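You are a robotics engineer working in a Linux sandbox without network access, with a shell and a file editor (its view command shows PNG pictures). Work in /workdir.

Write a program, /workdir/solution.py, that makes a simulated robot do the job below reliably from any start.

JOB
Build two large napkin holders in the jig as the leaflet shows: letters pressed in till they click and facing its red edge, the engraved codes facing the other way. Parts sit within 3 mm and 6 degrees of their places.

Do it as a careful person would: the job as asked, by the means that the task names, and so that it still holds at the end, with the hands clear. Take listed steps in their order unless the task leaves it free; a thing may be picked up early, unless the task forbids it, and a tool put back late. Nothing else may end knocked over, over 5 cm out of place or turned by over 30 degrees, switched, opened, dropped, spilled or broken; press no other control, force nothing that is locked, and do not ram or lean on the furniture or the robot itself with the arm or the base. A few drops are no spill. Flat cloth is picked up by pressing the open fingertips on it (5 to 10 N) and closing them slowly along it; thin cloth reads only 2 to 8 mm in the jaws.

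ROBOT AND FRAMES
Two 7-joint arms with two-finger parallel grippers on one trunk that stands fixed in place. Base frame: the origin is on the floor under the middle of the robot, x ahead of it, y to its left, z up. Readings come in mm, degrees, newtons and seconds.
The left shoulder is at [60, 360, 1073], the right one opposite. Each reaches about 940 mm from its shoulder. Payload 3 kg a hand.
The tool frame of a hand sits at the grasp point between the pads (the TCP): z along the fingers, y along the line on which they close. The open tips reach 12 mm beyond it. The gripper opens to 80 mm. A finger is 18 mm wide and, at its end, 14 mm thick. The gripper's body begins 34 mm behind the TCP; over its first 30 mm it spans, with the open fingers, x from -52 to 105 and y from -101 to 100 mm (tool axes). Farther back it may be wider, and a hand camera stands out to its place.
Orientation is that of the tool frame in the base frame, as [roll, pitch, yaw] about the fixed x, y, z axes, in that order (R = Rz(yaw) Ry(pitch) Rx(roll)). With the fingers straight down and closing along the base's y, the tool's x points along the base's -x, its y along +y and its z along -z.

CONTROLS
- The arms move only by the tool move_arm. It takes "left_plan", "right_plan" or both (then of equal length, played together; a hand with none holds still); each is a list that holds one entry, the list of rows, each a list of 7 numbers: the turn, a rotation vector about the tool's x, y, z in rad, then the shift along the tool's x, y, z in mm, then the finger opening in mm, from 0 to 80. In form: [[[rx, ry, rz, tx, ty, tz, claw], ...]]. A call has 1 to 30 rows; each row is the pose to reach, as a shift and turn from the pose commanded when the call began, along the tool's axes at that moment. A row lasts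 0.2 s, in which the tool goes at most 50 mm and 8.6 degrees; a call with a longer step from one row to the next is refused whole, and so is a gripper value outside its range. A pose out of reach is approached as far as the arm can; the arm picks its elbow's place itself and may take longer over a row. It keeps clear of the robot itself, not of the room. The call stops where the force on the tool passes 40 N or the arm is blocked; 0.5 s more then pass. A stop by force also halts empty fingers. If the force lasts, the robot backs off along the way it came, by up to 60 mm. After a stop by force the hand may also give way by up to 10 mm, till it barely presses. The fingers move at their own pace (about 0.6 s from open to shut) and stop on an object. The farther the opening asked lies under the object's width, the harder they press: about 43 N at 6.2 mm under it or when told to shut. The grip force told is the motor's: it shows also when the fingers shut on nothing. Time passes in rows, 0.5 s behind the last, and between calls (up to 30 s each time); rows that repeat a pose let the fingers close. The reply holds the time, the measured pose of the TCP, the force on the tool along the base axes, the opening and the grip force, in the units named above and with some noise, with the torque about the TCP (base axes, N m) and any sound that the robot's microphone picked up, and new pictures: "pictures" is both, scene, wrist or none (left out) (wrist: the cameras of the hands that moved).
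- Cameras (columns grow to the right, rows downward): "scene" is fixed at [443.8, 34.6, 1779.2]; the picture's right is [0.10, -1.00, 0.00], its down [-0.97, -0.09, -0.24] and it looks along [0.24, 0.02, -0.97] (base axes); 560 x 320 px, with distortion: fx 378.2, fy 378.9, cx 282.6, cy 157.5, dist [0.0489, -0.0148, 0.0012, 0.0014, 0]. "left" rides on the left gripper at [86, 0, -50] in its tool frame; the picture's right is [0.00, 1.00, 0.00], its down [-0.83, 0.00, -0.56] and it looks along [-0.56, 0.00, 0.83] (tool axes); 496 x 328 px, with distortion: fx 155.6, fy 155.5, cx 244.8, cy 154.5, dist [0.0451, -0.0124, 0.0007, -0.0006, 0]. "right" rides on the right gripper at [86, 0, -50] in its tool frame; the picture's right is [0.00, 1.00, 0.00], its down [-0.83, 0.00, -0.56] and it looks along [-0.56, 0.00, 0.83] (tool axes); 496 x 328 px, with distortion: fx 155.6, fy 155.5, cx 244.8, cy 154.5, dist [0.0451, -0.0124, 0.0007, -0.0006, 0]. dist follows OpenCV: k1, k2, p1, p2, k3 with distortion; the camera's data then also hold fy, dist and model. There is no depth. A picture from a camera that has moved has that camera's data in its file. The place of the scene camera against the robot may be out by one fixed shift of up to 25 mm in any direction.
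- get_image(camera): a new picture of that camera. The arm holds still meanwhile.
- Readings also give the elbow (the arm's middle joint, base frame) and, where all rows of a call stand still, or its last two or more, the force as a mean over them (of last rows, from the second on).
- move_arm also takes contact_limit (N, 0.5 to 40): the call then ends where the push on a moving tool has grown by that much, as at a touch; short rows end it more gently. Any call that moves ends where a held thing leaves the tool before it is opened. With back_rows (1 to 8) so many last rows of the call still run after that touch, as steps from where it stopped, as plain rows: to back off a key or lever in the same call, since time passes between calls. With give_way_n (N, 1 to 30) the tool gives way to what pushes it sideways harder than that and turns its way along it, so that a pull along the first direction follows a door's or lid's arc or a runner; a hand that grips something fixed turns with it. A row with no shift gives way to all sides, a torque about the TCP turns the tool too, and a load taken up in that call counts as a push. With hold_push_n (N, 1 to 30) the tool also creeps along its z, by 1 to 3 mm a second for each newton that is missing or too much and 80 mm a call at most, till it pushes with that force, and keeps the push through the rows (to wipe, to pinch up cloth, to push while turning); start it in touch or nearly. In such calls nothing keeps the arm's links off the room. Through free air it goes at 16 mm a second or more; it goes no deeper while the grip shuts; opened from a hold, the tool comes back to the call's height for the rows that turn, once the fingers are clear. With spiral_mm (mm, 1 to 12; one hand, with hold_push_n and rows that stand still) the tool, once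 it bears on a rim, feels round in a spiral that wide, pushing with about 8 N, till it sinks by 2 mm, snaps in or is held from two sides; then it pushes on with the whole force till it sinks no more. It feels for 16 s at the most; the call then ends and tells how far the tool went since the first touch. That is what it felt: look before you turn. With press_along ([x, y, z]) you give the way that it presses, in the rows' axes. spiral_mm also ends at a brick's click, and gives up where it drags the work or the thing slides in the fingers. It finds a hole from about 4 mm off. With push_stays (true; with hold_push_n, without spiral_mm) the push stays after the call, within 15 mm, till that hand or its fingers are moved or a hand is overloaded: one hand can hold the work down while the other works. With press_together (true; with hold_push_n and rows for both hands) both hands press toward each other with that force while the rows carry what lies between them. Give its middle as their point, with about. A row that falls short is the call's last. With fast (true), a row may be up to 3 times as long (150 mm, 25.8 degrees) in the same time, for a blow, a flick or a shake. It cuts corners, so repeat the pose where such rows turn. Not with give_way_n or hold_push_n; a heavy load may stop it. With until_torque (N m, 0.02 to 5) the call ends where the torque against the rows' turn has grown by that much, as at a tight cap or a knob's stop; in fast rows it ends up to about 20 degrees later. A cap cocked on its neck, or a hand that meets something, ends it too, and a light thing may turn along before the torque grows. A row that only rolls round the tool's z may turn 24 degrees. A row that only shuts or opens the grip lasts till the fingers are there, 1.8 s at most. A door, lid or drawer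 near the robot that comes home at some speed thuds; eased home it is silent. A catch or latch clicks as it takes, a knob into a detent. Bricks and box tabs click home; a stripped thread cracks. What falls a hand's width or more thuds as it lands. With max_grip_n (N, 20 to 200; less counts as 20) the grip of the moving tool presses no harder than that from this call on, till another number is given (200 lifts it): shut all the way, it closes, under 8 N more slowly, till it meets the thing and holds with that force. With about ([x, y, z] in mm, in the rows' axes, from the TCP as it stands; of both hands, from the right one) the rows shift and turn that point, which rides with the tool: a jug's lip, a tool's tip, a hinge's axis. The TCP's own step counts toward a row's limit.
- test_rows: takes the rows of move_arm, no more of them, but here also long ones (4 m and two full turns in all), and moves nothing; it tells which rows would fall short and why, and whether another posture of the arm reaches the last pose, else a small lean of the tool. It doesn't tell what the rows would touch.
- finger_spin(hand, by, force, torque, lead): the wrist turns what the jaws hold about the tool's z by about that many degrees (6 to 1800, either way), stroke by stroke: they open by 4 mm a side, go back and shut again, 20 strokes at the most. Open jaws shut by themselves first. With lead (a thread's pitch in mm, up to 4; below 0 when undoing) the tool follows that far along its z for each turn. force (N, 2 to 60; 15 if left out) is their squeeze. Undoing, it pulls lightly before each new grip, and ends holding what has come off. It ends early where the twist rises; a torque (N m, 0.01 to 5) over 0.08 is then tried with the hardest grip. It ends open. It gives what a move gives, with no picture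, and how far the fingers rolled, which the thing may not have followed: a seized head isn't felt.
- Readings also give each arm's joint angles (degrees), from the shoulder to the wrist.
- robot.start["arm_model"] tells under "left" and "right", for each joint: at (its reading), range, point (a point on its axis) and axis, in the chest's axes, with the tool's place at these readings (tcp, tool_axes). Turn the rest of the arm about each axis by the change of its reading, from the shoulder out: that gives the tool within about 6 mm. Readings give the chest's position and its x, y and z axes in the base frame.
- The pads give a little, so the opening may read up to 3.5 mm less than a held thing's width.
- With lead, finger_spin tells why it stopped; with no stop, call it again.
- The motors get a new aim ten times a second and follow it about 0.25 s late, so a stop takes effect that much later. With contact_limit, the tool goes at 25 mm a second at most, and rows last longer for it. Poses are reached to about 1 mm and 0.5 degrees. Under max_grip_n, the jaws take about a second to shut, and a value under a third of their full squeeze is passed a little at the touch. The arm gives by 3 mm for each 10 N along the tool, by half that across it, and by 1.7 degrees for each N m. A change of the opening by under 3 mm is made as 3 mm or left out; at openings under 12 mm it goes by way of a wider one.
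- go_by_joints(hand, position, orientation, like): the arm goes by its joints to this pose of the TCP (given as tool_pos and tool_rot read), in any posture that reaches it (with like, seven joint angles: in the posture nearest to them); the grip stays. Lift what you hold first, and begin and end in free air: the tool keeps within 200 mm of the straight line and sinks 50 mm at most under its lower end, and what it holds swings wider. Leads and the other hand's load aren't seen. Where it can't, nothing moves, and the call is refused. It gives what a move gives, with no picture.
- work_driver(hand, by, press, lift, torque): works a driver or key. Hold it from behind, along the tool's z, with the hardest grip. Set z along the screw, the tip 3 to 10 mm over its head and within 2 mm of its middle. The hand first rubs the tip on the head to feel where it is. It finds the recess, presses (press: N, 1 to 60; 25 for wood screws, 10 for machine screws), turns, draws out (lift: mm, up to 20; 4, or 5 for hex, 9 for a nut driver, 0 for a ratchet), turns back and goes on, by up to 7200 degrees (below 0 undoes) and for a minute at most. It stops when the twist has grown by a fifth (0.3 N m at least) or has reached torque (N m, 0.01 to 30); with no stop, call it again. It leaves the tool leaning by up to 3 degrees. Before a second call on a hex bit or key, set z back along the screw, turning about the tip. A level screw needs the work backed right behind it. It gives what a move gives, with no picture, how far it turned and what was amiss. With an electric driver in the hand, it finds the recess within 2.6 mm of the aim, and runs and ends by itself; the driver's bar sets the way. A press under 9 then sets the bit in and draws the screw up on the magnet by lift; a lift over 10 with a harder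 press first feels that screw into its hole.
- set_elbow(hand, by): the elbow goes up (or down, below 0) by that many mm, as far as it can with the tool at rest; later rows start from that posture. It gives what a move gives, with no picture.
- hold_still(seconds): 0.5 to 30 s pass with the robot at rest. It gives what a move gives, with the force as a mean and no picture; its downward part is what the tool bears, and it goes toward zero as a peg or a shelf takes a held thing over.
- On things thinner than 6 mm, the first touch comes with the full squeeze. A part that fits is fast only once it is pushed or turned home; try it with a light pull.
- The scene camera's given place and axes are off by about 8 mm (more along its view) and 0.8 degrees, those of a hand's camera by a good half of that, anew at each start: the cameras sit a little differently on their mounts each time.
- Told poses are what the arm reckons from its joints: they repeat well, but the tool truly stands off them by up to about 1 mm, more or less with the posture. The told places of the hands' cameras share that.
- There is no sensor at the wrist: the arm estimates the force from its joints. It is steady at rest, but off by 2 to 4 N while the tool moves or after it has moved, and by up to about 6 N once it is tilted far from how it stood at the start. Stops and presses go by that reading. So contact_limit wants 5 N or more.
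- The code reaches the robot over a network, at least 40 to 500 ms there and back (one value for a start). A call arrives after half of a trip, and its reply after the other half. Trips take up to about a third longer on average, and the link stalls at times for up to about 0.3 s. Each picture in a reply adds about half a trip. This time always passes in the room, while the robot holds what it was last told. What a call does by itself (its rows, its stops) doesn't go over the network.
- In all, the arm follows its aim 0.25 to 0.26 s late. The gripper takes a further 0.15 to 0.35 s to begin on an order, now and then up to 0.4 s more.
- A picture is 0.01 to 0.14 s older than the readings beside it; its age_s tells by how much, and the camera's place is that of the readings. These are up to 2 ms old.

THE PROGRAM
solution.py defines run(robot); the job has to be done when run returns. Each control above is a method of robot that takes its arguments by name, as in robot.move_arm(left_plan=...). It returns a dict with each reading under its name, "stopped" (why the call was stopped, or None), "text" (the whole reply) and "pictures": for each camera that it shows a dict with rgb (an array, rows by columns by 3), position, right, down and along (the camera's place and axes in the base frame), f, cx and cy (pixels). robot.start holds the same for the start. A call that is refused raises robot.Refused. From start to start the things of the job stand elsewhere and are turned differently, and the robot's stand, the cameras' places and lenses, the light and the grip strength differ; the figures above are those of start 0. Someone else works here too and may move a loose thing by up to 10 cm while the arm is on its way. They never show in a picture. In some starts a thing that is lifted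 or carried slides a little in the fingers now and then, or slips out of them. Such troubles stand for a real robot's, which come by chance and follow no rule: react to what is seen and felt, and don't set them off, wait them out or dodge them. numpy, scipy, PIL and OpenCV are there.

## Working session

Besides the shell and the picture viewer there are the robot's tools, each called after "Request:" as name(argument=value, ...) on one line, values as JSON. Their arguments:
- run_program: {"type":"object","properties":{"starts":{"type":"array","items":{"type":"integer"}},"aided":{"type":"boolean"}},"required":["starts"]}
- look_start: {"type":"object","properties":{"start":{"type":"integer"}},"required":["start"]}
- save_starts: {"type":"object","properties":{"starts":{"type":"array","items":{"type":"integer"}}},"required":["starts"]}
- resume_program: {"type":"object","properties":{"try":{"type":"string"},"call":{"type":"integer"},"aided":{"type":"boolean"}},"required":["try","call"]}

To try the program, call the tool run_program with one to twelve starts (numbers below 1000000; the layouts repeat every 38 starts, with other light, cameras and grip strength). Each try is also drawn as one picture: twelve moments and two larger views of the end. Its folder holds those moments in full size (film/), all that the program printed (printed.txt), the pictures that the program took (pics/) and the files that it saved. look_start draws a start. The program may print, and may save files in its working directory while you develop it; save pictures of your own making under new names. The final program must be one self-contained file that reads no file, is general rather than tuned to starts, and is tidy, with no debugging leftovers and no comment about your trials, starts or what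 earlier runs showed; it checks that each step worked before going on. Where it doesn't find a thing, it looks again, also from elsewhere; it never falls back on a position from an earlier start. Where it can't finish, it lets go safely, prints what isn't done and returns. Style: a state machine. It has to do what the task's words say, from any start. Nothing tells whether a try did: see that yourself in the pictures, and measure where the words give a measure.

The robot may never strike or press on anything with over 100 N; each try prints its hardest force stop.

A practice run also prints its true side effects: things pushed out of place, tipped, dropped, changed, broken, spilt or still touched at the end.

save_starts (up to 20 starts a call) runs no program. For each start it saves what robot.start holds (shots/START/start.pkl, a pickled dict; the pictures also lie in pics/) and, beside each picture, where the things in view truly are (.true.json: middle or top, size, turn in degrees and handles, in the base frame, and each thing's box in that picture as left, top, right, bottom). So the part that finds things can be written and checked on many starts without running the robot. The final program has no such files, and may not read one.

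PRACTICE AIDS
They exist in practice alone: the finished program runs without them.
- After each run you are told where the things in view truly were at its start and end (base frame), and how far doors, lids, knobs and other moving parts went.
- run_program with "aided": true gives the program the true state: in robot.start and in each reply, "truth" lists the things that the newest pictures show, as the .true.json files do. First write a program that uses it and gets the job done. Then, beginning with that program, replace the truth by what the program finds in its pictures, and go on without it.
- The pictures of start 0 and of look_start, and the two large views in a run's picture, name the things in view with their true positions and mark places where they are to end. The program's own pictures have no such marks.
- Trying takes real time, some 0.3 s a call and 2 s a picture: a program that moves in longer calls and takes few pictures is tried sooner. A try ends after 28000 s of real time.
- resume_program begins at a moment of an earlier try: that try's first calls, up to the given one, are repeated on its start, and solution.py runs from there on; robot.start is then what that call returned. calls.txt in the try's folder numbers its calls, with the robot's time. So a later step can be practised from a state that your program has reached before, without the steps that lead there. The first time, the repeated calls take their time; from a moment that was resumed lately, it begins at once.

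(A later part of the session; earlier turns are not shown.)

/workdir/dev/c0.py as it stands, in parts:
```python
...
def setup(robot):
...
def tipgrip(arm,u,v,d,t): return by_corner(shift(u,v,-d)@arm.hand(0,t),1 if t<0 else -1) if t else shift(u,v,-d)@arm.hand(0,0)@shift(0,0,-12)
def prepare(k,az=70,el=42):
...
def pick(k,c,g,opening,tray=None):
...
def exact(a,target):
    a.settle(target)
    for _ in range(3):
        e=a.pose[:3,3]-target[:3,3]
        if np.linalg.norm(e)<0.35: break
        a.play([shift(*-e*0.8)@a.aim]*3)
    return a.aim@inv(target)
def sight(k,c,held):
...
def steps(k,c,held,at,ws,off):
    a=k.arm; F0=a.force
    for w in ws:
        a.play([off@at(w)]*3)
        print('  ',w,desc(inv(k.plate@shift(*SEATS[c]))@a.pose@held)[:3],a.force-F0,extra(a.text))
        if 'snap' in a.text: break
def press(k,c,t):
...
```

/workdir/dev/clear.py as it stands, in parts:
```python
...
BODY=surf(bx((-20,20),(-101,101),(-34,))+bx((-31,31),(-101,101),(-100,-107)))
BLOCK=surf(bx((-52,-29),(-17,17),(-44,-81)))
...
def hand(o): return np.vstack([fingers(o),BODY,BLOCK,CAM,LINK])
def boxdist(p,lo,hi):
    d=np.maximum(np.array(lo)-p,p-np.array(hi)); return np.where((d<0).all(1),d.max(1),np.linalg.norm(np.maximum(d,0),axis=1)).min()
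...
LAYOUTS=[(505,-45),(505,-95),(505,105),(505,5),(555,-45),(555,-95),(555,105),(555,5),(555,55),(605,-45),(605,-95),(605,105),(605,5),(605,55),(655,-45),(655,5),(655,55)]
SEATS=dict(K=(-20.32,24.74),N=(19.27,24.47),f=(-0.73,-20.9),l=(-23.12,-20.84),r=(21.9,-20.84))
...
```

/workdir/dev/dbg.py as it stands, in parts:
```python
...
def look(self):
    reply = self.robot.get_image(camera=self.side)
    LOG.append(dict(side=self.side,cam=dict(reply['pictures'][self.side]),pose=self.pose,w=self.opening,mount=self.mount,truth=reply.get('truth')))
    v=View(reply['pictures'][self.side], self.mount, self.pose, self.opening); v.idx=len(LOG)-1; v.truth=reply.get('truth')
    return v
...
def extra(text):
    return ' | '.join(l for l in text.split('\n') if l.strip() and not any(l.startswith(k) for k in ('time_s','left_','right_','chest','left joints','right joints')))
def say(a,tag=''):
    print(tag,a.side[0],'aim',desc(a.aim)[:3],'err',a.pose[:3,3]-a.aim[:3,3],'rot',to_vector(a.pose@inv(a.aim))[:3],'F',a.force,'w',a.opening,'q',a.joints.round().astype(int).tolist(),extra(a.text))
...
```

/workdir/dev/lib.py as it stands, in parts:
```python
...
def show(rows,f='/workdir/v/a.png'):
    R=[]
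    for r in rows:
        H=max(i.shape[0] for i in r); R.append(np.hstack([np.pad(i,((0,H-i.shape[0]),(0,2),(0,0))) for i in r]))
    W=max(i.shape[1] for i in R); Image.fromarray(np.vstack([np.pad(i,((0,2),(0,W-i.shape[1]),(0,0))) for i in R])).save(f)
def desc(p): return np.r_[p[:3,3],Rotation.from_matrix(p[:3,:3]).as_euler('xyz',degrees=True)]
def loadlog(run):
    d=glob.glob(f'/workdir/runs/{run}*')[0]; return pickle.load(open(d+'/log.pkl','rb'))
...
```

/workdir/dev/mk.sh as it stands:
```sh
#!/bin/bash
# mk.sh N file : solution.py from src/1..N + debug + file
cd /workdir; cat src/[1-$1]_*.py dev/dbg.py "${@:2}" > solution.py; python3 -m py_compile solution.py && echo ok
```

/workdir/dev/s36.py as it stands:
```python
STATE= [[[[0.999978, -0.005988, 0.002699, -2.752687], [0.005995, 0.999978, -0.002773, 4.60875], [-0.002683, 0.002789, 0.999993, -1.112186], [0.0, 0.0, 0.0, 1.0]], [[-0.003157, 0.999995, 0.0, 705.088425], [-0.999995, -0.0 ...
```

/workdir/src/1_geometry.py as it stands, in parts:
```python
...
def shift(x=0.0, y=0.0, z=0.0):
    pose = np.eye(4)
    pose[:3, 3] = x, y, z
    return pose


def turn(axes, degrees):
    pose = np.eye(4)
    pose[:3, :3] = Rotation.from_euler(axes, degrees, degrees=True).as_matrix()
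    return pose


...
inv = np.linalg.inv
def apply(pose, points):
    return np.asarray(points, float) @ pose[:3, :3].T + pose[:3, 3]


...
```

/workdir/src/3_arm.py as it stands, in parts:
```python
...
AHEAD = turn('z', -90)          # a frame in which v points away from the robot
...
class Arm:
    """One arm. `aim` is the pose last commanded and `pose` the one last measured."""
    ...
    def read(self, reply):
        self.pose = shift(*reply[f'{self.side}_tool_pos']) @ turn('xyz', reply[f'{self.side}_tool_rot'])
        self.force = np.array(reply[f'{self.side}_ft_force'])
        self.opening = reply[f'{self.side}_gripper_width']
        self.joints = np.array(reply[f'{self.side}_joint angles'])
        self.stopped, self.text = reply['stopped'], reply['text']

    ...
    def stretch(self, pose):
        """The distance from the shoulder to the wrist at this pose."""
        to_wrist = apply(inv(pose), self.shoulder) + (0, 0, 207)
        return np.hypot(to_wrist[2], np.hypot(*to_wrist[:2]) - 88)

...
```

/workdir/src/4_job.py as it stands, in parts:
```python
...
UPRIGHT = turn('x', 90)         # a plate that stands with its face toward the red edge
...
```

```bash
cd /workdir; cut -c1-200 runs/023_start36/printed.txt | head -75; cat > /tmp/a.py <<'E'
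exec(open('dev/lib.py').read())
L=loadlog('023')
for i,l in enumerate(L): print(i,l['side'],desc(l['pose'])[:3],[(t['name'][-5:],t['centre'],t['yaw'],t['tilt']) for t in l['truth'] if 'digit' in t['name'] and t['centre'][0]>520])
im=lambda i: np.array(Image.fromarray(np.clip(L[i]['cam']['rgb'][100:260,170:330]*1.5,0,255).astype(np.uint8)).resize((480,480),Image.BICUBIC))
show([[im(3),im(6),im(7)],[im(8),im(14),im(15)],[im(19),im(22),im(23)]])
E
python3 /tmp/a.py
```

```text
helper sees [ 0.57 -1.72  0.8  -0.12  0.22 -0.01]
view r aim [569.89  13.66 886.91] err [-0.89  0.54 -0.51] rot [-0.    0.3   0.19] F [-1.3 -0.8  1.4] w 80.0 q [91, 52, -65, 128, -42, -30, -83] 
standby r aim [ 680.93 -135.57  944.32] err [-1.13  0.97 -0.42] rot [-0.19  0.07  0.27] F [-1.9  0.1  1.5] w 0.0 q [12, 22, 3, 114, 75, 38, -116] 
char l [ 0.69  0.15 -0.01 -0.    0.   -0.25] 1.0
char [-0.51  0.69 -0.01  0.    0.    0.58] 0.753731343283582 [ 0.67  0.19 -0.61  0.06 -0.06 -0.25] 0.753731343283582
at l aim [515.06  60.72 770.2 ] err [ 0.34  0.58 -0.3 ] rot [0.   0.2  0.24] F [-0.6  0.8  0.7] w 33.8 q [6, 44, 25, 106, -5, 59, -148] 
shut l aim [515.06  60.72 770.2 ] err [ 0.44  0.28 -0.3 ] rot [0.   0.2  0.24] F [-0.7  0.8  1.3] w 17.8 q [6, 44, 25, 106, -5, 59, -148] 
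grip [ 0.61  0.33  0.02  0.2   0.   -0.24]
front l aim [599.67  73.61 791.98] err [-0.17  0.09 -0.18] rot [-0.19  0.3   0.2 ] F [1.  0.8 1.3] w 17.6 q [33, 35, 0, 122, -136, 43, -18] 
touch at 2.2842071473094165
press r aim [680.93 -15.57 865.6 ] err [ 0.17  1.17 10.7 ] rot [ 0.27 -0.45  0.4 ] F [-3.5  0.1 19.9] w 0.0 q [18, 36, 10, 103, 83, 27, -119] 
plate [ 0.82  0.1   0.03  0.73 -0.42  0.07] 9 0.3515625
plate [-0.09  0.05 -0.2  -0.81  0.22 -0.15] 9 0.5859872611464968
   11 [ 0.09  0.62 10.67] [0.1 0.8 1. ] 
   10 [-0.11 -0.18  9.67] [-0.1 -0.4  0.3] 
   9 [0.1  0.2  9.18] [ 0.9 -1.  -0.6] 
   8 [0.08 0.   8.78] [-0.6 -0.5 -0.9] 
   7 [0.27 0.39 7.29] [-1.8  1.7 -0.6] 
   6 [0.17 0.39 7.19] [-2.1  1.1 -0.8] 
   4 [0.57 0.76 5.62] [-5.3  1.   0.8] 
   2 [0.36 0.1  1.69] [-0.1 -0.5  1.2] stopped in row 3 (left hand): the held thing left the tool; the commanded pose is now the measured one
   0 [ 0.45  0.3  -0.21] [-1.   1.3  0.7] 
   -2 [ 0.14 -0.29 -2.31] [-1.8 -0.1  2.1] 
   -4 [ 0.53  0.11 -4.31] [-1.9  0.   1.8] 
   -6 [ 0.42  0.33 -5.52] [-3.3  0.4  4.2] 
char r [ 0.77  0.68 -0.01 -0.    0.   -0.06] 1.0
char [-0.28  1.48 -0.01  0.   -0.    2.31] 0.753731343283582 [ 0.76  0.73 -0.76  0.08 -0.06 -0.02] 0.7649253731343284
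at l aim [515.56   8.59 769.62] err [ 0.54 -0.09 -0.32] rot [-0.18  0.2   0.2 ] F [-1.4  0.6  0.8] w 34.0 q [4, 50, 34, 99, -12, 62, -140] 
shut l aim [515.56   8.59 769.62] err [ 0.54  1.11 -0.32] rot [-0.18  0.3   0.4 ] F [-1.8  3.5  2.2] w 17.6 q [4, 50, 34, 99, -12, 62, -140] 
grip [ 1.32  0.12  0.45  0.3   0.18 -0.4 ]
front l aim [600.11  28.89 792.47] err [ 0.89  0.01 -0.47] rot [-0.19 -0.2   0.11] F [-0.7  0.6  1.9] w 17.6 q [29, 38, 8, 118, -132, 46, -24] 
touch at 2.084207147309371
press r aim [680.93 -15.57 865.4 ] err [ 0.77  1.37 10.7 ] rot [ 0.37 -0.76  0.3 ] F [-4.  -1.  20.7] w 0.0 q [17, 36, 12, 103, 82, 26, -119] 
plate [-1.45  0.13 -1.38  0.42 -0.11  0.14] 7 0.36
plate [-0.45 -0.04  0.17 -0.73  0.44 -0.12] 7 0.54375
   11 [-0.14 -0.16 10.92] [ 1.  -0.1  1. ] 
   10 [-0.32  0.43  9.94] [-0.1 -0.4  1.5] 
   9 [-0.44  0.63  9.64] [-2.   0.3  0.2] 
   8 [-0.04  0.55  8.53] [-2.3  1.6  2.9] 
   7 [0.16 0.63 8.14] [-4.6  2.6  3.7] 
   6 [0.16 0.63 8.04] [-6.5  2.2  3.9] 
   4 [0.06 0.62 8.05] [-9.6  2.9  4.9] 
   2 [0.16 0.7  7.57] [-15.9   4.9   6.8] 
   0 [0.37 0.78 7.38] [-19.8   5.9   7.8] 
   -2 [0.57 0.77 7.2 ] [-22.9   6.7   8.8] 
   -4 [0.77 0.75 6.91] [-26.1   7.6   9.8] 
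   -6 [0.78 0.72 6.44] [-30.    7.7  10.9] 
char f [ 0.34  0.19 -0.01  0.   -0.   -0.52] 0.9621212121212122
char [-0.66  0.69 -0.01  0.    0.   -1.29] 0.7272727272727273 [ 0.27  0.21 -0.38  0.05 -0.06 -0.3 ] 0.7424242424242424
at l aim [519.09 113.42 773.6 ] err [ 0.31 -0.62 -0.9 ] rot [-0.18 -0.3   0.07] F [-2.   1.3  2.1] w 33.8 q [-11, 45, 37, 111, -17, 59, -144] 
shut l aim [519.09 113.42 773.6 ] err [ 0.41 -0.62 -0.8 ] rot [-0.18 -0.3   0.07] F [-2.   1.3  2.1] w 17.4 q [-11, 45, 37, 111, -17, 59, -144] 
grip [ 0.03 -0.59 -0.36 -0.3   0.18 -0.07]
front l aim [598.36  51.51 796.33] err [ 0.74 -0.21 -0.43] rot [-0.23 -0.49  0.29] F [-0.6  1.3  1. ] w 17.4 q [17, 37, 18, 122, -136, 51, -26] 
touch at 2.184207147309394
press r aim [680.93 -15.57 865.5 ] err [ 1.17  0.87 10.5 ] rot [ 0.37 -0.76  0.3 ] F [-3.4 -0.7 23.1] w 0.0 q [16, 37, 13, 103, 81, 25, -119] 
plate [ 0.4   0.33 -0.44 -0.45 -0.35 -0.12] 9 0.5868263473053892
plate [-0.01  0.05  0.07  0.07  0.33 -0.09] 10 0.592814371257485
   11.0 [-0.48  0.6  10.94] [-0.5 -0.3 -0.2] 
   10.0 [-0.48 -0.19 10.23] [-0.7 -0.1  1.3] 
   9.0 [0.31 0.19 9.85] [-0.2 -0.4  0.4] 
   8.0 [ 0.11 -0.27  8.13] [-0.6 -0.9  1.4] 
   7.0 [ 0.21 -0.4   7.76] [-2.3 -1.3 -0.1] 
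   6.0 [0.4  0.13 6.35] [-2.  -1.4  0. ] 
   5.0 [0.4  0.11 6.27] [-2.8 -1.3  0. ] 
MOVE FAILED target [ 652.51   51.13  783.18 -179.77  -61.3    -0.42] at [ 650.9   50.9  784.7 -179.8  -61.7   -0.3] q [  16.6   42.7   15.8  111.8 -136.3   45.9  -29.9] stops so far: 1, the hardest at
Traceback (most recent call last):
  File "solution.py", line 742, in run
    try: main(robot)
         ~~~~^^^^^^^
  File "solution.py", line 830, in main
    if c in 'fN': press(k,c,-28 if c=='f' else -5); a.look()
0 right [569.   14.2 886.4] []
1 left [443.   61.1 779.8] []
2 left [516.1  60.3 825.7] []
3 left [515.7  60.8 800.4] []
4 left [599.5  73.7 791.8] [('eight', [613.0, 75.0, 785.0], -91.0, 91)]
5 left [634.   73.9 791.4] [('eight', [648.0, 74.0, 785.0], -92.0, 92)]
6 left [657.9  72.6 792.3] [('eight', [672.0, 73.0, 785.0], -91.0, 91)]
7 left [675.4  72.3 792.5] [('eight', [700.0, 73.0, 804.0], -91.0, 65)]
8 left [630.   73.3 792.1] [('eight', [683.0, 74.0, 789.0], -90.0, 82)]
9 left [442.9   8.9 779.5] [('eight', [678.0, 74.0, 784.0], -89.0, 91)]
10 left [516.9   7.9 825.4] [('eight', [678.0, 74.0, 784.0], -89.0, 91)]
11 left [515.8   8.2 799.9] [('eight', [678.0, 74.0, 784.0], -89.0, 91)]
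12 left [601.   28.9 792. ] [('eight', [677.0, 74.0, 784.0], -88.0, 91), ('eight', [614.0, 30.0, 785.0], -91.0, 91)]
13 left [636.2  30.  792.4] [('eight', [677.0, 74.0, 784.0], -88.0, 91), ('eight', [651.0, 31.0, 786.0], -91.0, 92)]
14 left [659.7  30.5 792.9] [('eight', [677.0, 74.0, 784.0], -88.0, 91), ('eight', [674.0, 31.0, 785.0], -90.0, 91)]
15 left [665.1  29.4 793.4] [('eight', [679.0, 73.0, 785.0], -89.0, 87), ('eight', [678.0, 30.0, 786.0], -89.0, 86)]
16 left [631.5  30.9 792.6] [('eight', [678.0, 73.0, 785.0], -89.0, 88), ('eight', [635.0, 34.0, 745.0], 136.0, 180)]
17 left [443.2 112.5 777.8] [('eight', [677.0, 73.0, 784.0], -89.0, 90), ('eight', [635.0, 34.0, 745.0], 136.0, 180)]
18 left [519.3 112.3 826.6] [('eight', [677.0, 73.0, 784.0], -89.0, 90), ('eight', [635.0, 34.0, 745.0], 136.0, 180)]
19 left [518.8 112.7 802.6] [('eight', [677.0, 73.0, 784.0], -89.0, 90), ('eight', [635.0, 34.0, 745.0], 136.0, 180)]
20 left [599.1  51.3 795.9] [('eight', [608.0, 74.0, 756.0], 23.0, 90), (' five', [616.0, 52.0, 786.0], -88.0, 90), ('eight', [635.0, 34.0, 745.0], 136.0, 180)]
21 left [634.3  51.8 796.8] [('eight', [608.0, 74.0, 756.0], 23.0, 90), (' five', [651.0, 52.0, 786.0], -89.0, 90), ('eight', [635.0, 34.0, 745.0], 136.0, 180)]
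22 left [656.6  51.4 796.7] [('eight', [608.0, 74.0, 756.0], 23.0, 90), (' five', [674.0, 52.0, 786.0], -88.0, 90), ('eight', [635.0, 34.0, 745.0], 136.0, 180)]
23 left [662.4  50.7 796.6] [('eight', [608.0, 74.0, 756.0], 23.0, 90), (' five', [678.0, 51.0, 786.0], -89.0, 85), ('eight', [635.0, 34.0, 745.0], 136.0, 180)]
24 left [629.4  51.3 797.1] [('eight', [608.0, 74.0, 756.0], 23.0, 90), (' five', [619.0, 42.0, 751.0], -156.0, 178), ('eight', [635.0, 33.0, 745.0], 137.0, 180)]
```

View /workdir/v/a.png

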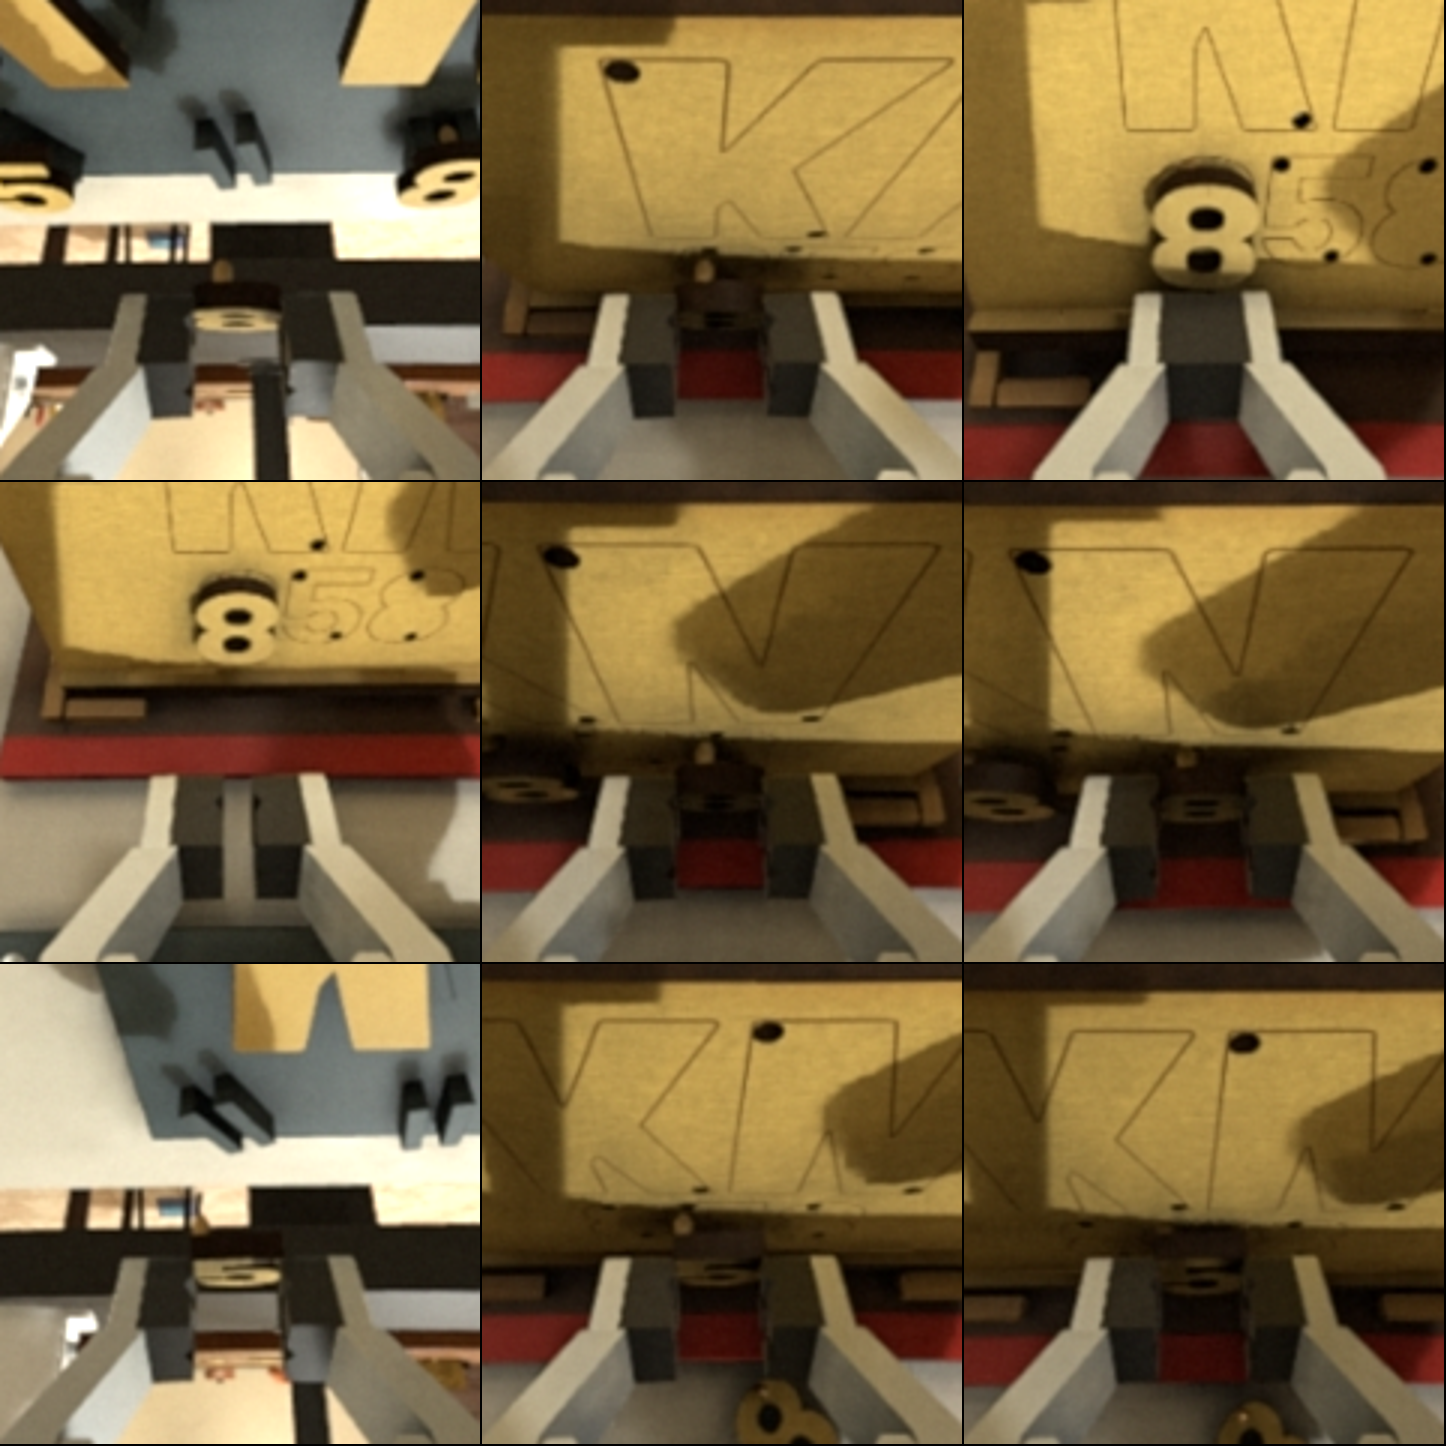

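```bash
cd /workdir; cat >> dev/dbg.py <<'E'
_read=Arm.read
def read(self,reply):
    _read(self,reply); o='right' if self.side=='left' else 'left'
    self.oth=np.r_[reply[o+'_tool_pos'],reply[o+'_ft_force']]
Arm.read=read
E
python3 - <<'E'
s=open('dev/c0.py').read()
s=s.replace("a.force-F0,extra(a.text))\n        if 'snap'","a.force-F0,a.opening,'|',a.oth,extra(a.text)[:60])\n        if a.stopped or 'snap'")
open('dev/c0.py','w').write(s)
E
cat > dev/e10.py <<'E'
GR=dict(l=(0,10,4.7,-28,34),r=(0,10,4.7,-28,34),f=(0,13,2.5,-28,34),K=(-4,-5,4,10,44),N=(0,-12,2.5,7,48))
def main(robot):
    k=setup(robot)[0]; a=k.arm
    prepare(k)
    for c in 'l':
        held=pick(k,c,tipgrip(a,*GR[c][:4]),GR[c][4])
        at=sight(k,c,held)
        off=exact(a,at(12)); a.look()
        steps(k,c,held,at,[11,10,9,8,7,6,4,3,2,1,0,-2,-4,-6],off)
        a.look(); k.helper.look()
E
dev/mk.sh 4 dev/s36.py dev/c0.py dev/e10.py
```

```text
ok
```

Request:
resume_program(try="018_start36", call=241, aided=true)

```text
start 36: the program ran to its end; ended at 466 s after 51 calls; force stops 0; side effects: nh sign02 is still touched; nh plate1 is still touched; picture: runs/024_start36/film.png
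truly, at the start (base frame, mm): large slotted foot middle [505.0, 270.0, 758.0], turned -90.0 degrees; large engraved plate middle [595.0, 270.0, 804.0], turned -90.0 degrees; large drilled plate middle [728.0, 270.0, 797.0], turned -90.0 degrees; large slotted foot middle [505.0, -360.0, 758.0], turned -90.0 degrees; large engraved plate middle [595.0, -360.0, 804.0], turned -90.0 degrees; large drilled plate middle [728.0, -360.0, 797.0], turned -90.0 degrees; large letter k middle [576.0, 96.0, 755.0], turned -90.0 degrees; large letter n middle [576.0, 24.0, 755.0], turned -90.0 degrees; large digit eight middle [508.0, 60.0, 755.0], turned -90.0 degrees; large digit five middle [508.0, 112.0, 755.0], turned -90.0 degrees; large digit eight middle [508.0, 8.0, 755.0], turned -90.0 degrees; large letter k middle [576.0, -186.0, 755.0], turned -90.0 degrees; large letter n middle [576.0, -114.0, 755.0], turned -90.0 degrees; large digit eight middle [508.0, -98.0, 755.0], turned -90.0 degrees; large digit five middle [508.0, -202.0, 755.0], turned -90.0 degrees; large digit eight middle [508.0, -150.0, 755.0], turned -90.0 degrees
truly, at the end (base frame, mm): large slotted foot middle [705.0, 50.0, 753.0], turned -90.0 degrees; large engraved plate middle [595.0, 270.0, 804.0], turned -90.0 degrees; large drilled plate middle [682.0, -140.0, 805.0], turned -90.0 degrees; large slotted foot middle [704.0, -141.0, 753.0], turned -90.0 degrees; large engraved plate middle [595.0, -360.0, 804.0], turned -90.0 degrees; large drilled plate middle [686.0, 50.0, 805.0], turned -91.0 degrees; large letter n middle [576.0, 24.0, 755.0], turned -90.0 degrees; large digit eight middle [682.0, 73.0, 785.0], turned -90.0 degrees; large digit five middle [508.0, 112.0, 755.0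], turned -90.0 degrees; large digit eight middle [508.0, 8.0, 755.0], turned -90.0 degrees; large letter k middle [576.0, -186.0, 755.0], turned -90.0 degrees; large letter n middle [576.0, -114.0, 755.0], turned -90.0 degrees; large digit eight middle [508.0, -98.0, 755.0], turned -90.0 degrees; large digit five middle [508.0, -202.0, 755.0], turned -90.0 degrees; large digit eight middle [508.0, -150.0, 755.0], turned -90.0 degrees; napkin holder leaflet middle [949.0, -12.0, 873.0], turned -97.0 degrees
0.16  0.1 ]
view r aim [569.89  13.66 886.91] err [-0.99  0.34 -0.41] rot [-0.28  0.1   0.11] F [-1.6 -0.5  1.3] w 80.0 q [91, 52, -65, 128, -42, -30, -83] 
standby r aim [ 680.75 -135.56  944.54] err [-0.65  0.36  0.16] rot [-0.21 -0.28  0.06] F [-2.2  1.1  1.7] w 0.0 q [12, 22, 3, 115, 75, 38, -116] 
char l [ 0.67  0.19 -0.01 -0.    0.   -0.34] 1.0
char [-0.56  0.85 -0.01  0.   -0.    0.49] 0.7014925373134329 [ 0.66  0.23 -0.67  0.09 -0.08 -0.34] 0.7238805970149254
at l aim [514.95  60.25 770.16] err [ 0.55  0.85 -0.36] rot [-0.17  0.3   0.12] F [-1.1 -0.2  0.6] w 33.8 q [6, 44, 26, 106, -5, 59, -148] 
shut l aim [514.95  60.25 770.16] err [ 0.65  0.65 -0.36] rot [-0.17  0.3   0.12] F [-0.9 -0.9  0.5] w 17.6 q [6, 44, 26, 106, -5, 59, -148] 
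grip [ 0.5   0.29  0.04  0.3   0.18 -0.12]
front l aim [599.71  73.51 792.04] err [ 0.29  0.39 -0.24] rot [-0.22  0.3   0.25] F [-0.3  0.   0.8] w 17.6 q [32, 35, 0, 122, -136, 43, -18] 
touch at 2.0561286356634128
press r aim [680.75 -15.56 865.6 ] err [ 0.85  1.76 10.6 ] rot [ 0.48 -0.45  0.14] F [-3.3  0.  22.3] w 0.0 q [18, 36, 10, 103, 83, 27, -119] 
plate [ 0.8   0.15  0.15  0.72 -0.41  0.09] 9 0.31496062992125984
plate [-0.17  0.22 -0.01 -0.83  0.21 -0.15] 9 0.6560509554140127
   11 [-0.32 -0.29 11.41] [ 0.1  1.4 -0.7] 17.6 | [681.4 -14.  876.2  -3.1   0.   20.7] 
   10 [-0.62 -0.09 10.51] [-0.4  2.2 -0.7] 17.6 | [681.4 -14.1 876.2  -3.1   0.   20.6] 
   9 [-0.63  0.12  9.51] [-0.4  2.1  0.7] 17.6 | [681.4 -14.1 876.2  -3.1   0.1  20.7] 
   8 [-0.63  0.3   9.03] [-2.7  1.9 -0.8] 17.6 | [681.4 -14.1 876.2  -3.1   0.   20.7] 
   7 [-0.74  0.22  8.51] [-4.   2.5  0.8] 17.6 | [681.4 -14.  876.3  -3.1   0.1  20.7] 
   6 [-0.54  0.2   7.32] [-5.7  3.7  1. ] 17.6 | [681.6 -14.1 876.2  -2.8   0.   20.4] 
   4 [ 0.47 -0.07  4.51] [-3.1  0.6  0.6] 17.6 | [681.6 -14.2 876.   -2.4   0.   20. ] 
   3 [ 0.37 -0.09  4.42] [-4.4  1.4  0.5] 17.6 | [681.7 -14.2 876.   -2.1   0.   20. ] 
   2 [ 0.1  -0.1   3.84] [-4.3  0.   0.8] 17.6 | [681.7 -14.2 876.2  -1.8  -0.1  20.2] 
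   1 [ 0.1  -0.12  3.45] [-6.2  1.1  1.9] 17.6 | [681.8 -14.5 876.   -1.6  -0.8  20.1] 
   0 [ 0.09 -0.22  3.15] [-8.2  1.2  1.8] 17.6 | [681.9 -14.7 875.8  -0.9  -0.9  19.4] 
   -2 [ 0.19 -0.46  2.87] [-13.3   3.3   3. ] 17.6 | [682.3 -14.7 875.8   0.5  -0.7  18.8] 
   -4 [ 0.36 -0.26  2.27] [-16.1   2.8   4.8] 17.8 | [682.8 -14.5 875.9   1.3  -0.5  18.4] 
   -6 [ 0.23 -0.44  1.36] [-18.8   3.8   4.8] 17.6 | [683.2 -14.8 875.9   2.6  -0.4  18.3] heard: snap
```

```bash
cd /workdir; sed -n 275,300p runs/023_start36/calls.txt; cat > dev/e11.py <<'E'
def main(robot):
    k=setup(robot)[0]; a=k.arm
    say(a); say(k.helper); a.look(); k.helper.look()
E
dev/mk.sh 4 dev/s36.py dev/c0.py dev/e11.py
```

```text
275 447.1 s get_image
276 448.5 s move_arm
277 449.8 s move_arm
278 451.4 s move_arm
279 452.7 s move_arm
280 454.0 s move_arm
281 455.3 s move_arm
282 456.7 s move_arm
283 457.7 s move_arm
284 459.0 s move_arm
285 460.3 s move_arm
286 461.6 s move_arm
287 463.1 s move_arm
288 463.3 s get_image
289 464.6 s move_arm
290 466.3 s move_arm
291 467.6 s move_arm
292 467.8 s get_image
293 469.9 s move_arm
294 471.6 s move_arm
295 473.1 s move_arm
296 475.3 s move_arm
297 476.8 s move_arm
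298 477.0 s get_image
299 479.5 s move_arm
300 479.7 s get_image
ok
```

Request:
resume_program(try="023_start36", call=283, aided=true)

```text
start 36: the program ran to its end; ended at 458 s after 2 calls; force stops 0; side effects: nh sign02 is still touched; picture: runs/025_start36/film.png
truly, at the start (base frame, mm): large slotted foot middle [505.0, 270.0, 758.0], turned -90.0 degrees; large engraved plate middle [595.0, 270.0, 804.0], turned -90.0 degrees; large drilled plate middle [728.0, 270.0, 797.0], turned -90.0 degrees; large slotted foot middle [505.0, -360.0, 758.0], turned -90.0 degrees; large engraved plate middle [595.0, -360.0, 804.0], turned -90.0 degrees; large drilled plate middle [728.0, -360.0, 797.0], turned -90.0 degrees; large letter k middle [576.0, 96.0, 755.0], turned -90.0 degrees; large letter n middle [576.0, 24.0, 755.0], turned -90.0 degrees; large digit eight middle [508.0, 60.0, 755.0], turned -90.0 degrees; large digit five middle [508.0, 112.0, 755.0], turned -90.0 degrees; large digit eight middle [508.0, 8.0, 755.0], turned -90.0 degrees; large letter k middle [576.0, -186.0, 755.0], turned -90.0 degrees; large letter n middle [576.0, -114.0, 755.0], turned -90.0 degrees; large digit eight middle [508.0, -98.0, 755.0], turned -90.0 degrees; large digit five middle [508.0, -202.0, 755.0], turned -90.0 degrees; large digit eight middle [508.0, -150.0, 755.0], turned -90.0 degrees
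truly, at the end (base frame, mm): large slotted foot middle [706.0, 50.0, 758.0], turned -90.0 degrees; large engraved plate middle [595.0, 270.0, 804.0], turned -90.0 degrees; large drilled plate middle [682.0, -140.0, 805.0], turned -90.0 degrees; large slotted foot middle [704.0, -141.0, 753.0], turned -90.0 degrees; large engraved plate middle [595.0, -360.0, 804.0], turned -90.0 degrees; large drilled plate middle [698.0, 49.0, 813.0], turned -90.0 degrees; large letter k middle [576.0, 96.0, 755.0], turned -90.0 degrees; large letter n middle [576.0, 24.0, 755.0], turned -90.0 degrees; large digit eight middle [688.0, 72.0, 793.0], turned -90.0 degrees; large digit five middle [508.0, 112.0, 755.0], turned -90.0 degrees; large digit eight middle [508.0, 8.0, 755.0], turned -90.0 degrees; large letter k middle [576.0, -186.0, 755.0], turned -90.0 degrees; large letter n middle [576.0, -114.0, 755.0], turned -90.0 degrees; large digit eight middle [508.0, -98.0, 755.0], turned -90.0 degrees; large digit five middle [508.0, -202.0, 755.0], turned -90.0 degrees; large digit eight middle [508.0, -150.0, 755.0], turned -90.0 degrees
 l aim [668.2  72.3 792.2] err [0. 0. 0.] rot [ 0.  0. -0.] F [-1.5 -0.4  0.7] w 0.0 q [30, 41, -1, 110, -136, 37, -22] stopped in row 3 (left hand): the held thing left the tool; the commanded pose is now the measured one
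 r aim [680.2 -14.  866.1] err [0. 0. 0.] rot [-0. -0. -0.] F [-3.  -1.9  1.2] w 0.0 q [19, 37, 10, 103, 83, 27, -119] stopped in row 3 (left hand): the held thing left the tool; the commanded pose is now the measured one
```

```bash
cd /workdir; cat > /tmp/a.py <<'E'
exec(open('dev/lib.py').read())
L=loadlog('025'); M=loadlog('024')
im=lambda l: np.array(Image.fromarray(np.clip(l['cam']['rgb']*1.4,0,255).astype(np.uint8)).resize((744,492),Image.BICUBIC))
show([[im(L[0]),im(L[1])],[im(M[-2]),im(M[-1])]])
E
python3 /tmp/a.py
```

```text
(no output)
```

View /workdir/v/a.png

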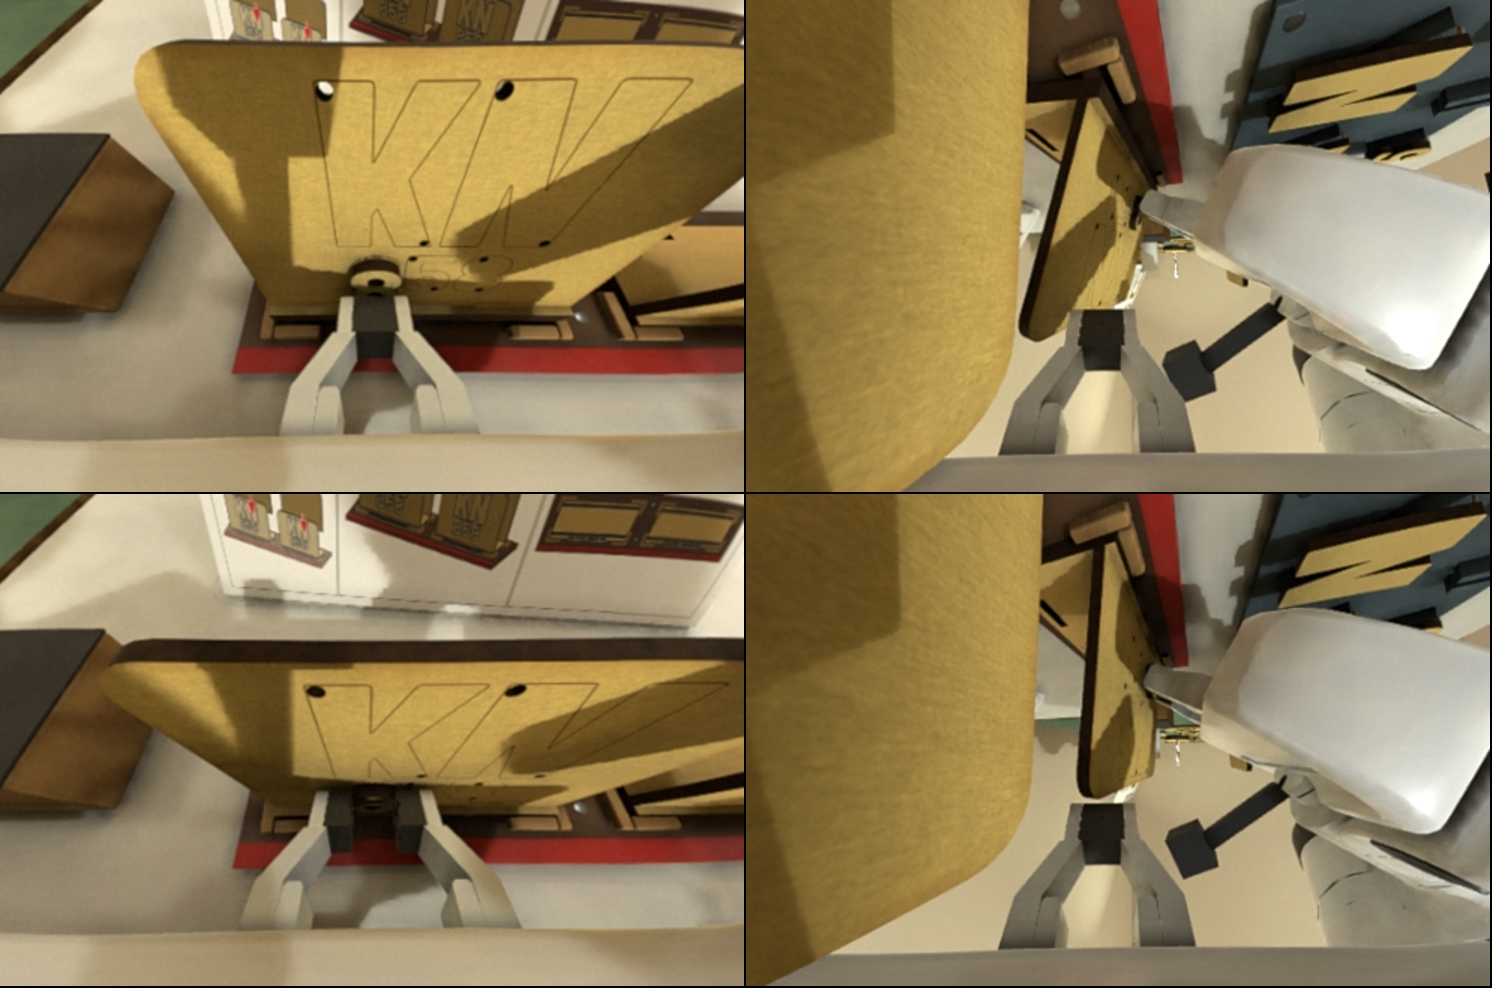

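```bash
cd /workdir; cat > /tmp/a.py <<'E'
exec(open('dev/clear.py').read())
GR=dict(l=(0,7,5.3,-30,19),r=(0,7,5.3,-30,19),f=(0,-1,1.5,-33,19),K=(-4,-5,4,10,26),N=(0,-12,1.5,7,39))
def presser(arm):
    P=[]
    for c,(u,v,d,t,o) in GR.items():
        for w in (3.5,15,25,35,50):
            P.append(apply(shift(*SEATS[c],w)@tipgrip(arm,u,v,d,t),hand(o+4)))
        for w in (3.5,20):
            P.append(apply(shift(*SEATS[c],w)@tipgrip(arm,0,0,0,-35 if c in 'lrf' else -5),hand(0)))
    return np.vstack(P)
H=hand(12)
for arm,helper in ((L,R),(R,L)):
    T=cKDTree(presser(arm)); inn=arm.sign   # +u is inner for the left kit
    res=[]
    for az in (55,60,65,70,75,80,85,90):
      for el in (40,45,50,55,60):
        for roll in (-20,-10,0,10,20,180):
            O=turn('z',inn*az)@turn('x',90-el)@turn('z',helper.sign*roll)@turn('xz',(180,90))
            pose=shift(inn*66,2.75,46)@O@shift(0,0,-12)     # relative to plate centre, in level frame
            st=[helper.stretch(shift(F+176.5,cy+arm.sign*95,804.4)@AHEAD@pose) for F,cy in LAYOUTS]
            p=apply(inv(UPRIGHT)@pose,H)
            d1=T.query(p)[0].min()
            d2=min(boxdist(p*(inn,1,1),(115,-60,-7),(265,55.9,2)),boxdist(p*(inn,1,1),(151,-35,-7),(229,51,7)))
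            res.append((az,el,roll,d1,d2,max(st),np.mean(np.array(st)<712)))
    res=np.array(res)
    print(arm.side)
    for lim in (712,718,730,745,770):
        r=res[res[:,5]<lim]; print(lim); print(r[np.argsort(-r[:,3:5].min(1))][:4])
E
python3 /tmp/a.py
```

```text
left
712
[[ 70.    45.    10.     7.6    5.48 710.75   1.  ]
 [ 65.    50.   180.     3.92  12.66 710.78   1.  ]
 [ 65.    50.     0.     3.92  10.43 710.78   1.  ]
 [ 65.    45.   180.     1.45   8.61 704.61   1.  ]]
718
[[ 70.    45.    10.     7.6    5.48 710.75   1.  ]
 [ 70.    50.   180.     3.98  12.6  716.68   0.94]
 [ 70.    50.     0.     3.98   4.75 716.68   0.94]
 [ 65.    50.   180.     3.92  12.66 710.78   1.  ]]
730
[[ 70.    55.     0.     6.83   7.82 723.8    0.94]
 [ 70.    55.   180.     6.83  16.29 723.8    0.94]
 [ 75.    50.    10.    10.3    5.94 723.51   0.94]
 [ 70.    45.    10.     7.6    5.48 710.75   1.  ]]
745
[[ 80.    60.     0.    12.45  12.6  744.16   0.82]
 [ 75.    60.     0.    10.45  12.6  737.83   0.82]
 [ 80.    60.    10.     8.97  11.54 744.16   0.82]
 [ 75.    60.   180.    10.45   7.67 737.83   0.82]]
770
[[ 80.    60.     0.    12.45  12.6  744.16   0.82]
 [ 90.    60.     0.    11.95  12.6  758.61   0.71]
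 [ 90.    60.    10.    19.18  11.79 758.61   0.71]
 [ 85.    60.    10.    16.63  11.52 751.1    0.76]]
right
712
[[ 70.    45.    10.     2.98   5.48 706.72   1.  ]
 [ 65.    50.     0.     2.28  10.43 706.6    1.  ]
 [ 65.    45.   180.     1.97   8.61 700.46   1.  ]
 [ 65.    50.   180.     1.74  12.66 706.6    1.  ]]
718
[[ 70.    50.     0.     3.47   4.7  712.6    0.94]
 [ 70.    50.   180.     3.47  12.6  712.6    0.94]
 [ 75.    45.    10.     9.27   3.28 714.07   0.94]
 [ 75.    45.    20.     3.43   3.   714.07   0.94]]
730
[[ 75.    55.   180.     7.15   6.9  726.07   0.94]
 [ 75.    55.     0.     7.15   6.15 726.07   0.94]
 [ 75.    50.    10.     5.92   5.94 719.53   0.94]
 [ 70.    55.     0.     5.22   7.82 719.67   0.94]]
745
[[ 80.    60.     0.    12.18  12.6  740.09   0.82]
 [ 75.    60.     0.     9.29  12.6  733.69   0.82]
 [ 75.    60.   180.     9.29   7.67 733.69   0.82]
 [ 75.    55.   180.     7.15   6.9  726.07   0.94]]
770
[[ 80.    60.     0.    12.18  12.6  740.09   0.82]
 [ 90.    60.    10.    13.75  11.79 754.67   0.76]
 [ 85.    60.    10.    12.17  11.52 747.1    0.76]
 [ 90.    60.     0.    11.5   12.6  754.67   0.76]]
```

```bash
cd /workdir; cat > /tmp/a.py <<'E'
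exec(open('dev/clear.py').read())
GR=dict(l=(0,7,5.3,-30,19),r=(0,7,5.3,-30,19),f=(0,-1,1.5,-33,19),K=(-4,-5,4,10,26),N=(0,-12,1.5,7,39))
def presser(arm,c,ws):
    P=[]
    u,v,d,t,o=GR[c]
    for w in ws:
        P.append(apply(shift(*SEATS[c],w)@tipgrip(arm,u,v,d,t),hand(o+4)))
    return np.vstack(P)
H=hand(12)
for arm,helper in ((L,R),(R,L)):
  inn=arm.sign
  Ts={(c,ws[-1]):cKDTree(presser(arm,c,ws)) for c in ('rNK' if inn>0 else 'lKN') for ws in ((3.5,10,20),(30,40),(50,60,70))}
  print(list(Ts))
  for az,el,roll,u,v in ((70,45,10,66,46),(70,45,10,69,48),(70,47,5,69,48),(68,48,0,69,48),(72,45,10,69,48),(68,45,15,69,48),(75,55,0,69,48),(80,60,0,69,48),(85,60,5,69,48)):
            O=turn('z',inn*az)@turn('x',90-el)@turn('z',helper.sign*roll)@turn('xz',(180,90))
            pose=shift(inn*u,2.75,v)@O@shift(0,0,-12)     # relative to plate centre, in level frame
            st=[helper.stretch(shift(F+176.5,cy+arm.sign*95,804.4)@AHEAD@pose) for F,cy in LAYOUTS]
            M=inv(UPRIGHT)@pose; p=apply(M,H)
            d2=[boxdist(apply(M,q)*(inn,1,1),(115,-60,-7),(265,55.9,2)) for q in (BODY,BLOCK)]
            print(az,el,roll,u,v,np.array([T.query(p)[0].min() for T in Ts.values()]).round(0),np.round(d2),round(max(st)))
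E
python3 /tmp/a.py
```

```text
[('r', 20), ('r', 40), ('r', 70), ('N', 20), ('N', 40), ('N', 70), ('K', 20), ('K', 40), ('K', 70)]
70 45 10 66 46 [11. 13.  5.  8. 14. 32. 30. 32. 36.] [5. 8.] 711
70 45 10 69 48 [13. 16.  8. 11. 16. 33. 31. 35. 37.] [7. 9.] 709
70 47 5 69 48 [10. 13. 11. 14. 17. 32. 31. 33. 33.] [11.  8.] 711
68 48 0 69 48 [ 5.  8. 12. 15. 18. 30. 29. 29. 29.] [13.  7.] 710
72 45 10 69 48 [13. 18. 11. 14. 18. 34. 31. 35. 37.] [8. 8.] 712
68 45 15 69 48 [12.  7.  1.  4. 16. 33. 32. 38. 43.] [ 5. 14.] 707
75 55 0 69 48 [12. 14. 19. 20. 23. 34. 31. 35. 35.] [18.  8.] 729
80 60 0 69 48 [15. 18. 23. 21. 25. 36. 32. 40. 40.] [22. 15.] 743
85 60 5 69 48 [19. 23. 25. 22. 25. 38. 32. 45. 45.] [22. 14.] 750
[('l', 20), ('l', 40), ('l', 70), ('K', 20), ('K', 40), ('K', 70), ('N', 20), ('N', 40), ('N', 70)]
70 45 10 66 46 [10. 12.  4.  3. 15. 32. 33. 37. 40.] [5. 8.] 707
70 45 10 69 48 [13. 14.  7.  6. 16. 33. 34. 39. 42.] [7. 9.] 705
70 47 5 69 48 [ 9. 13. 10.  9. 16. 32. 34. 37. 38.] [11.  8.] 707
68 48 0 69 48 [ 5.  8. 11. 10. 16. 29. 31. 32. 33.] [13.  7.] 706
72 45 10 69 48 [13. 17. 10.  9. 17. 34. 34. 39. 42.] [8. 7.] 708
68 45 15 69 48 [12.  6.  1.  1. 16. 33. 34. 43. 48.] [ 5. 14.] 703
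75 55 0 69 48 [12. 14. 17. 15. 19. 33. 34. 37. 38.] [18.  8.] 725
80 60 0 69 48 [15. 18. 22. 16. 20. 36. 34. 42. 43.] [22. 15.] 739
85 60 5 69 48 [19. 23. 23. 16. 21. 36. 34. 47. 48.] [22. 14.] 746
```

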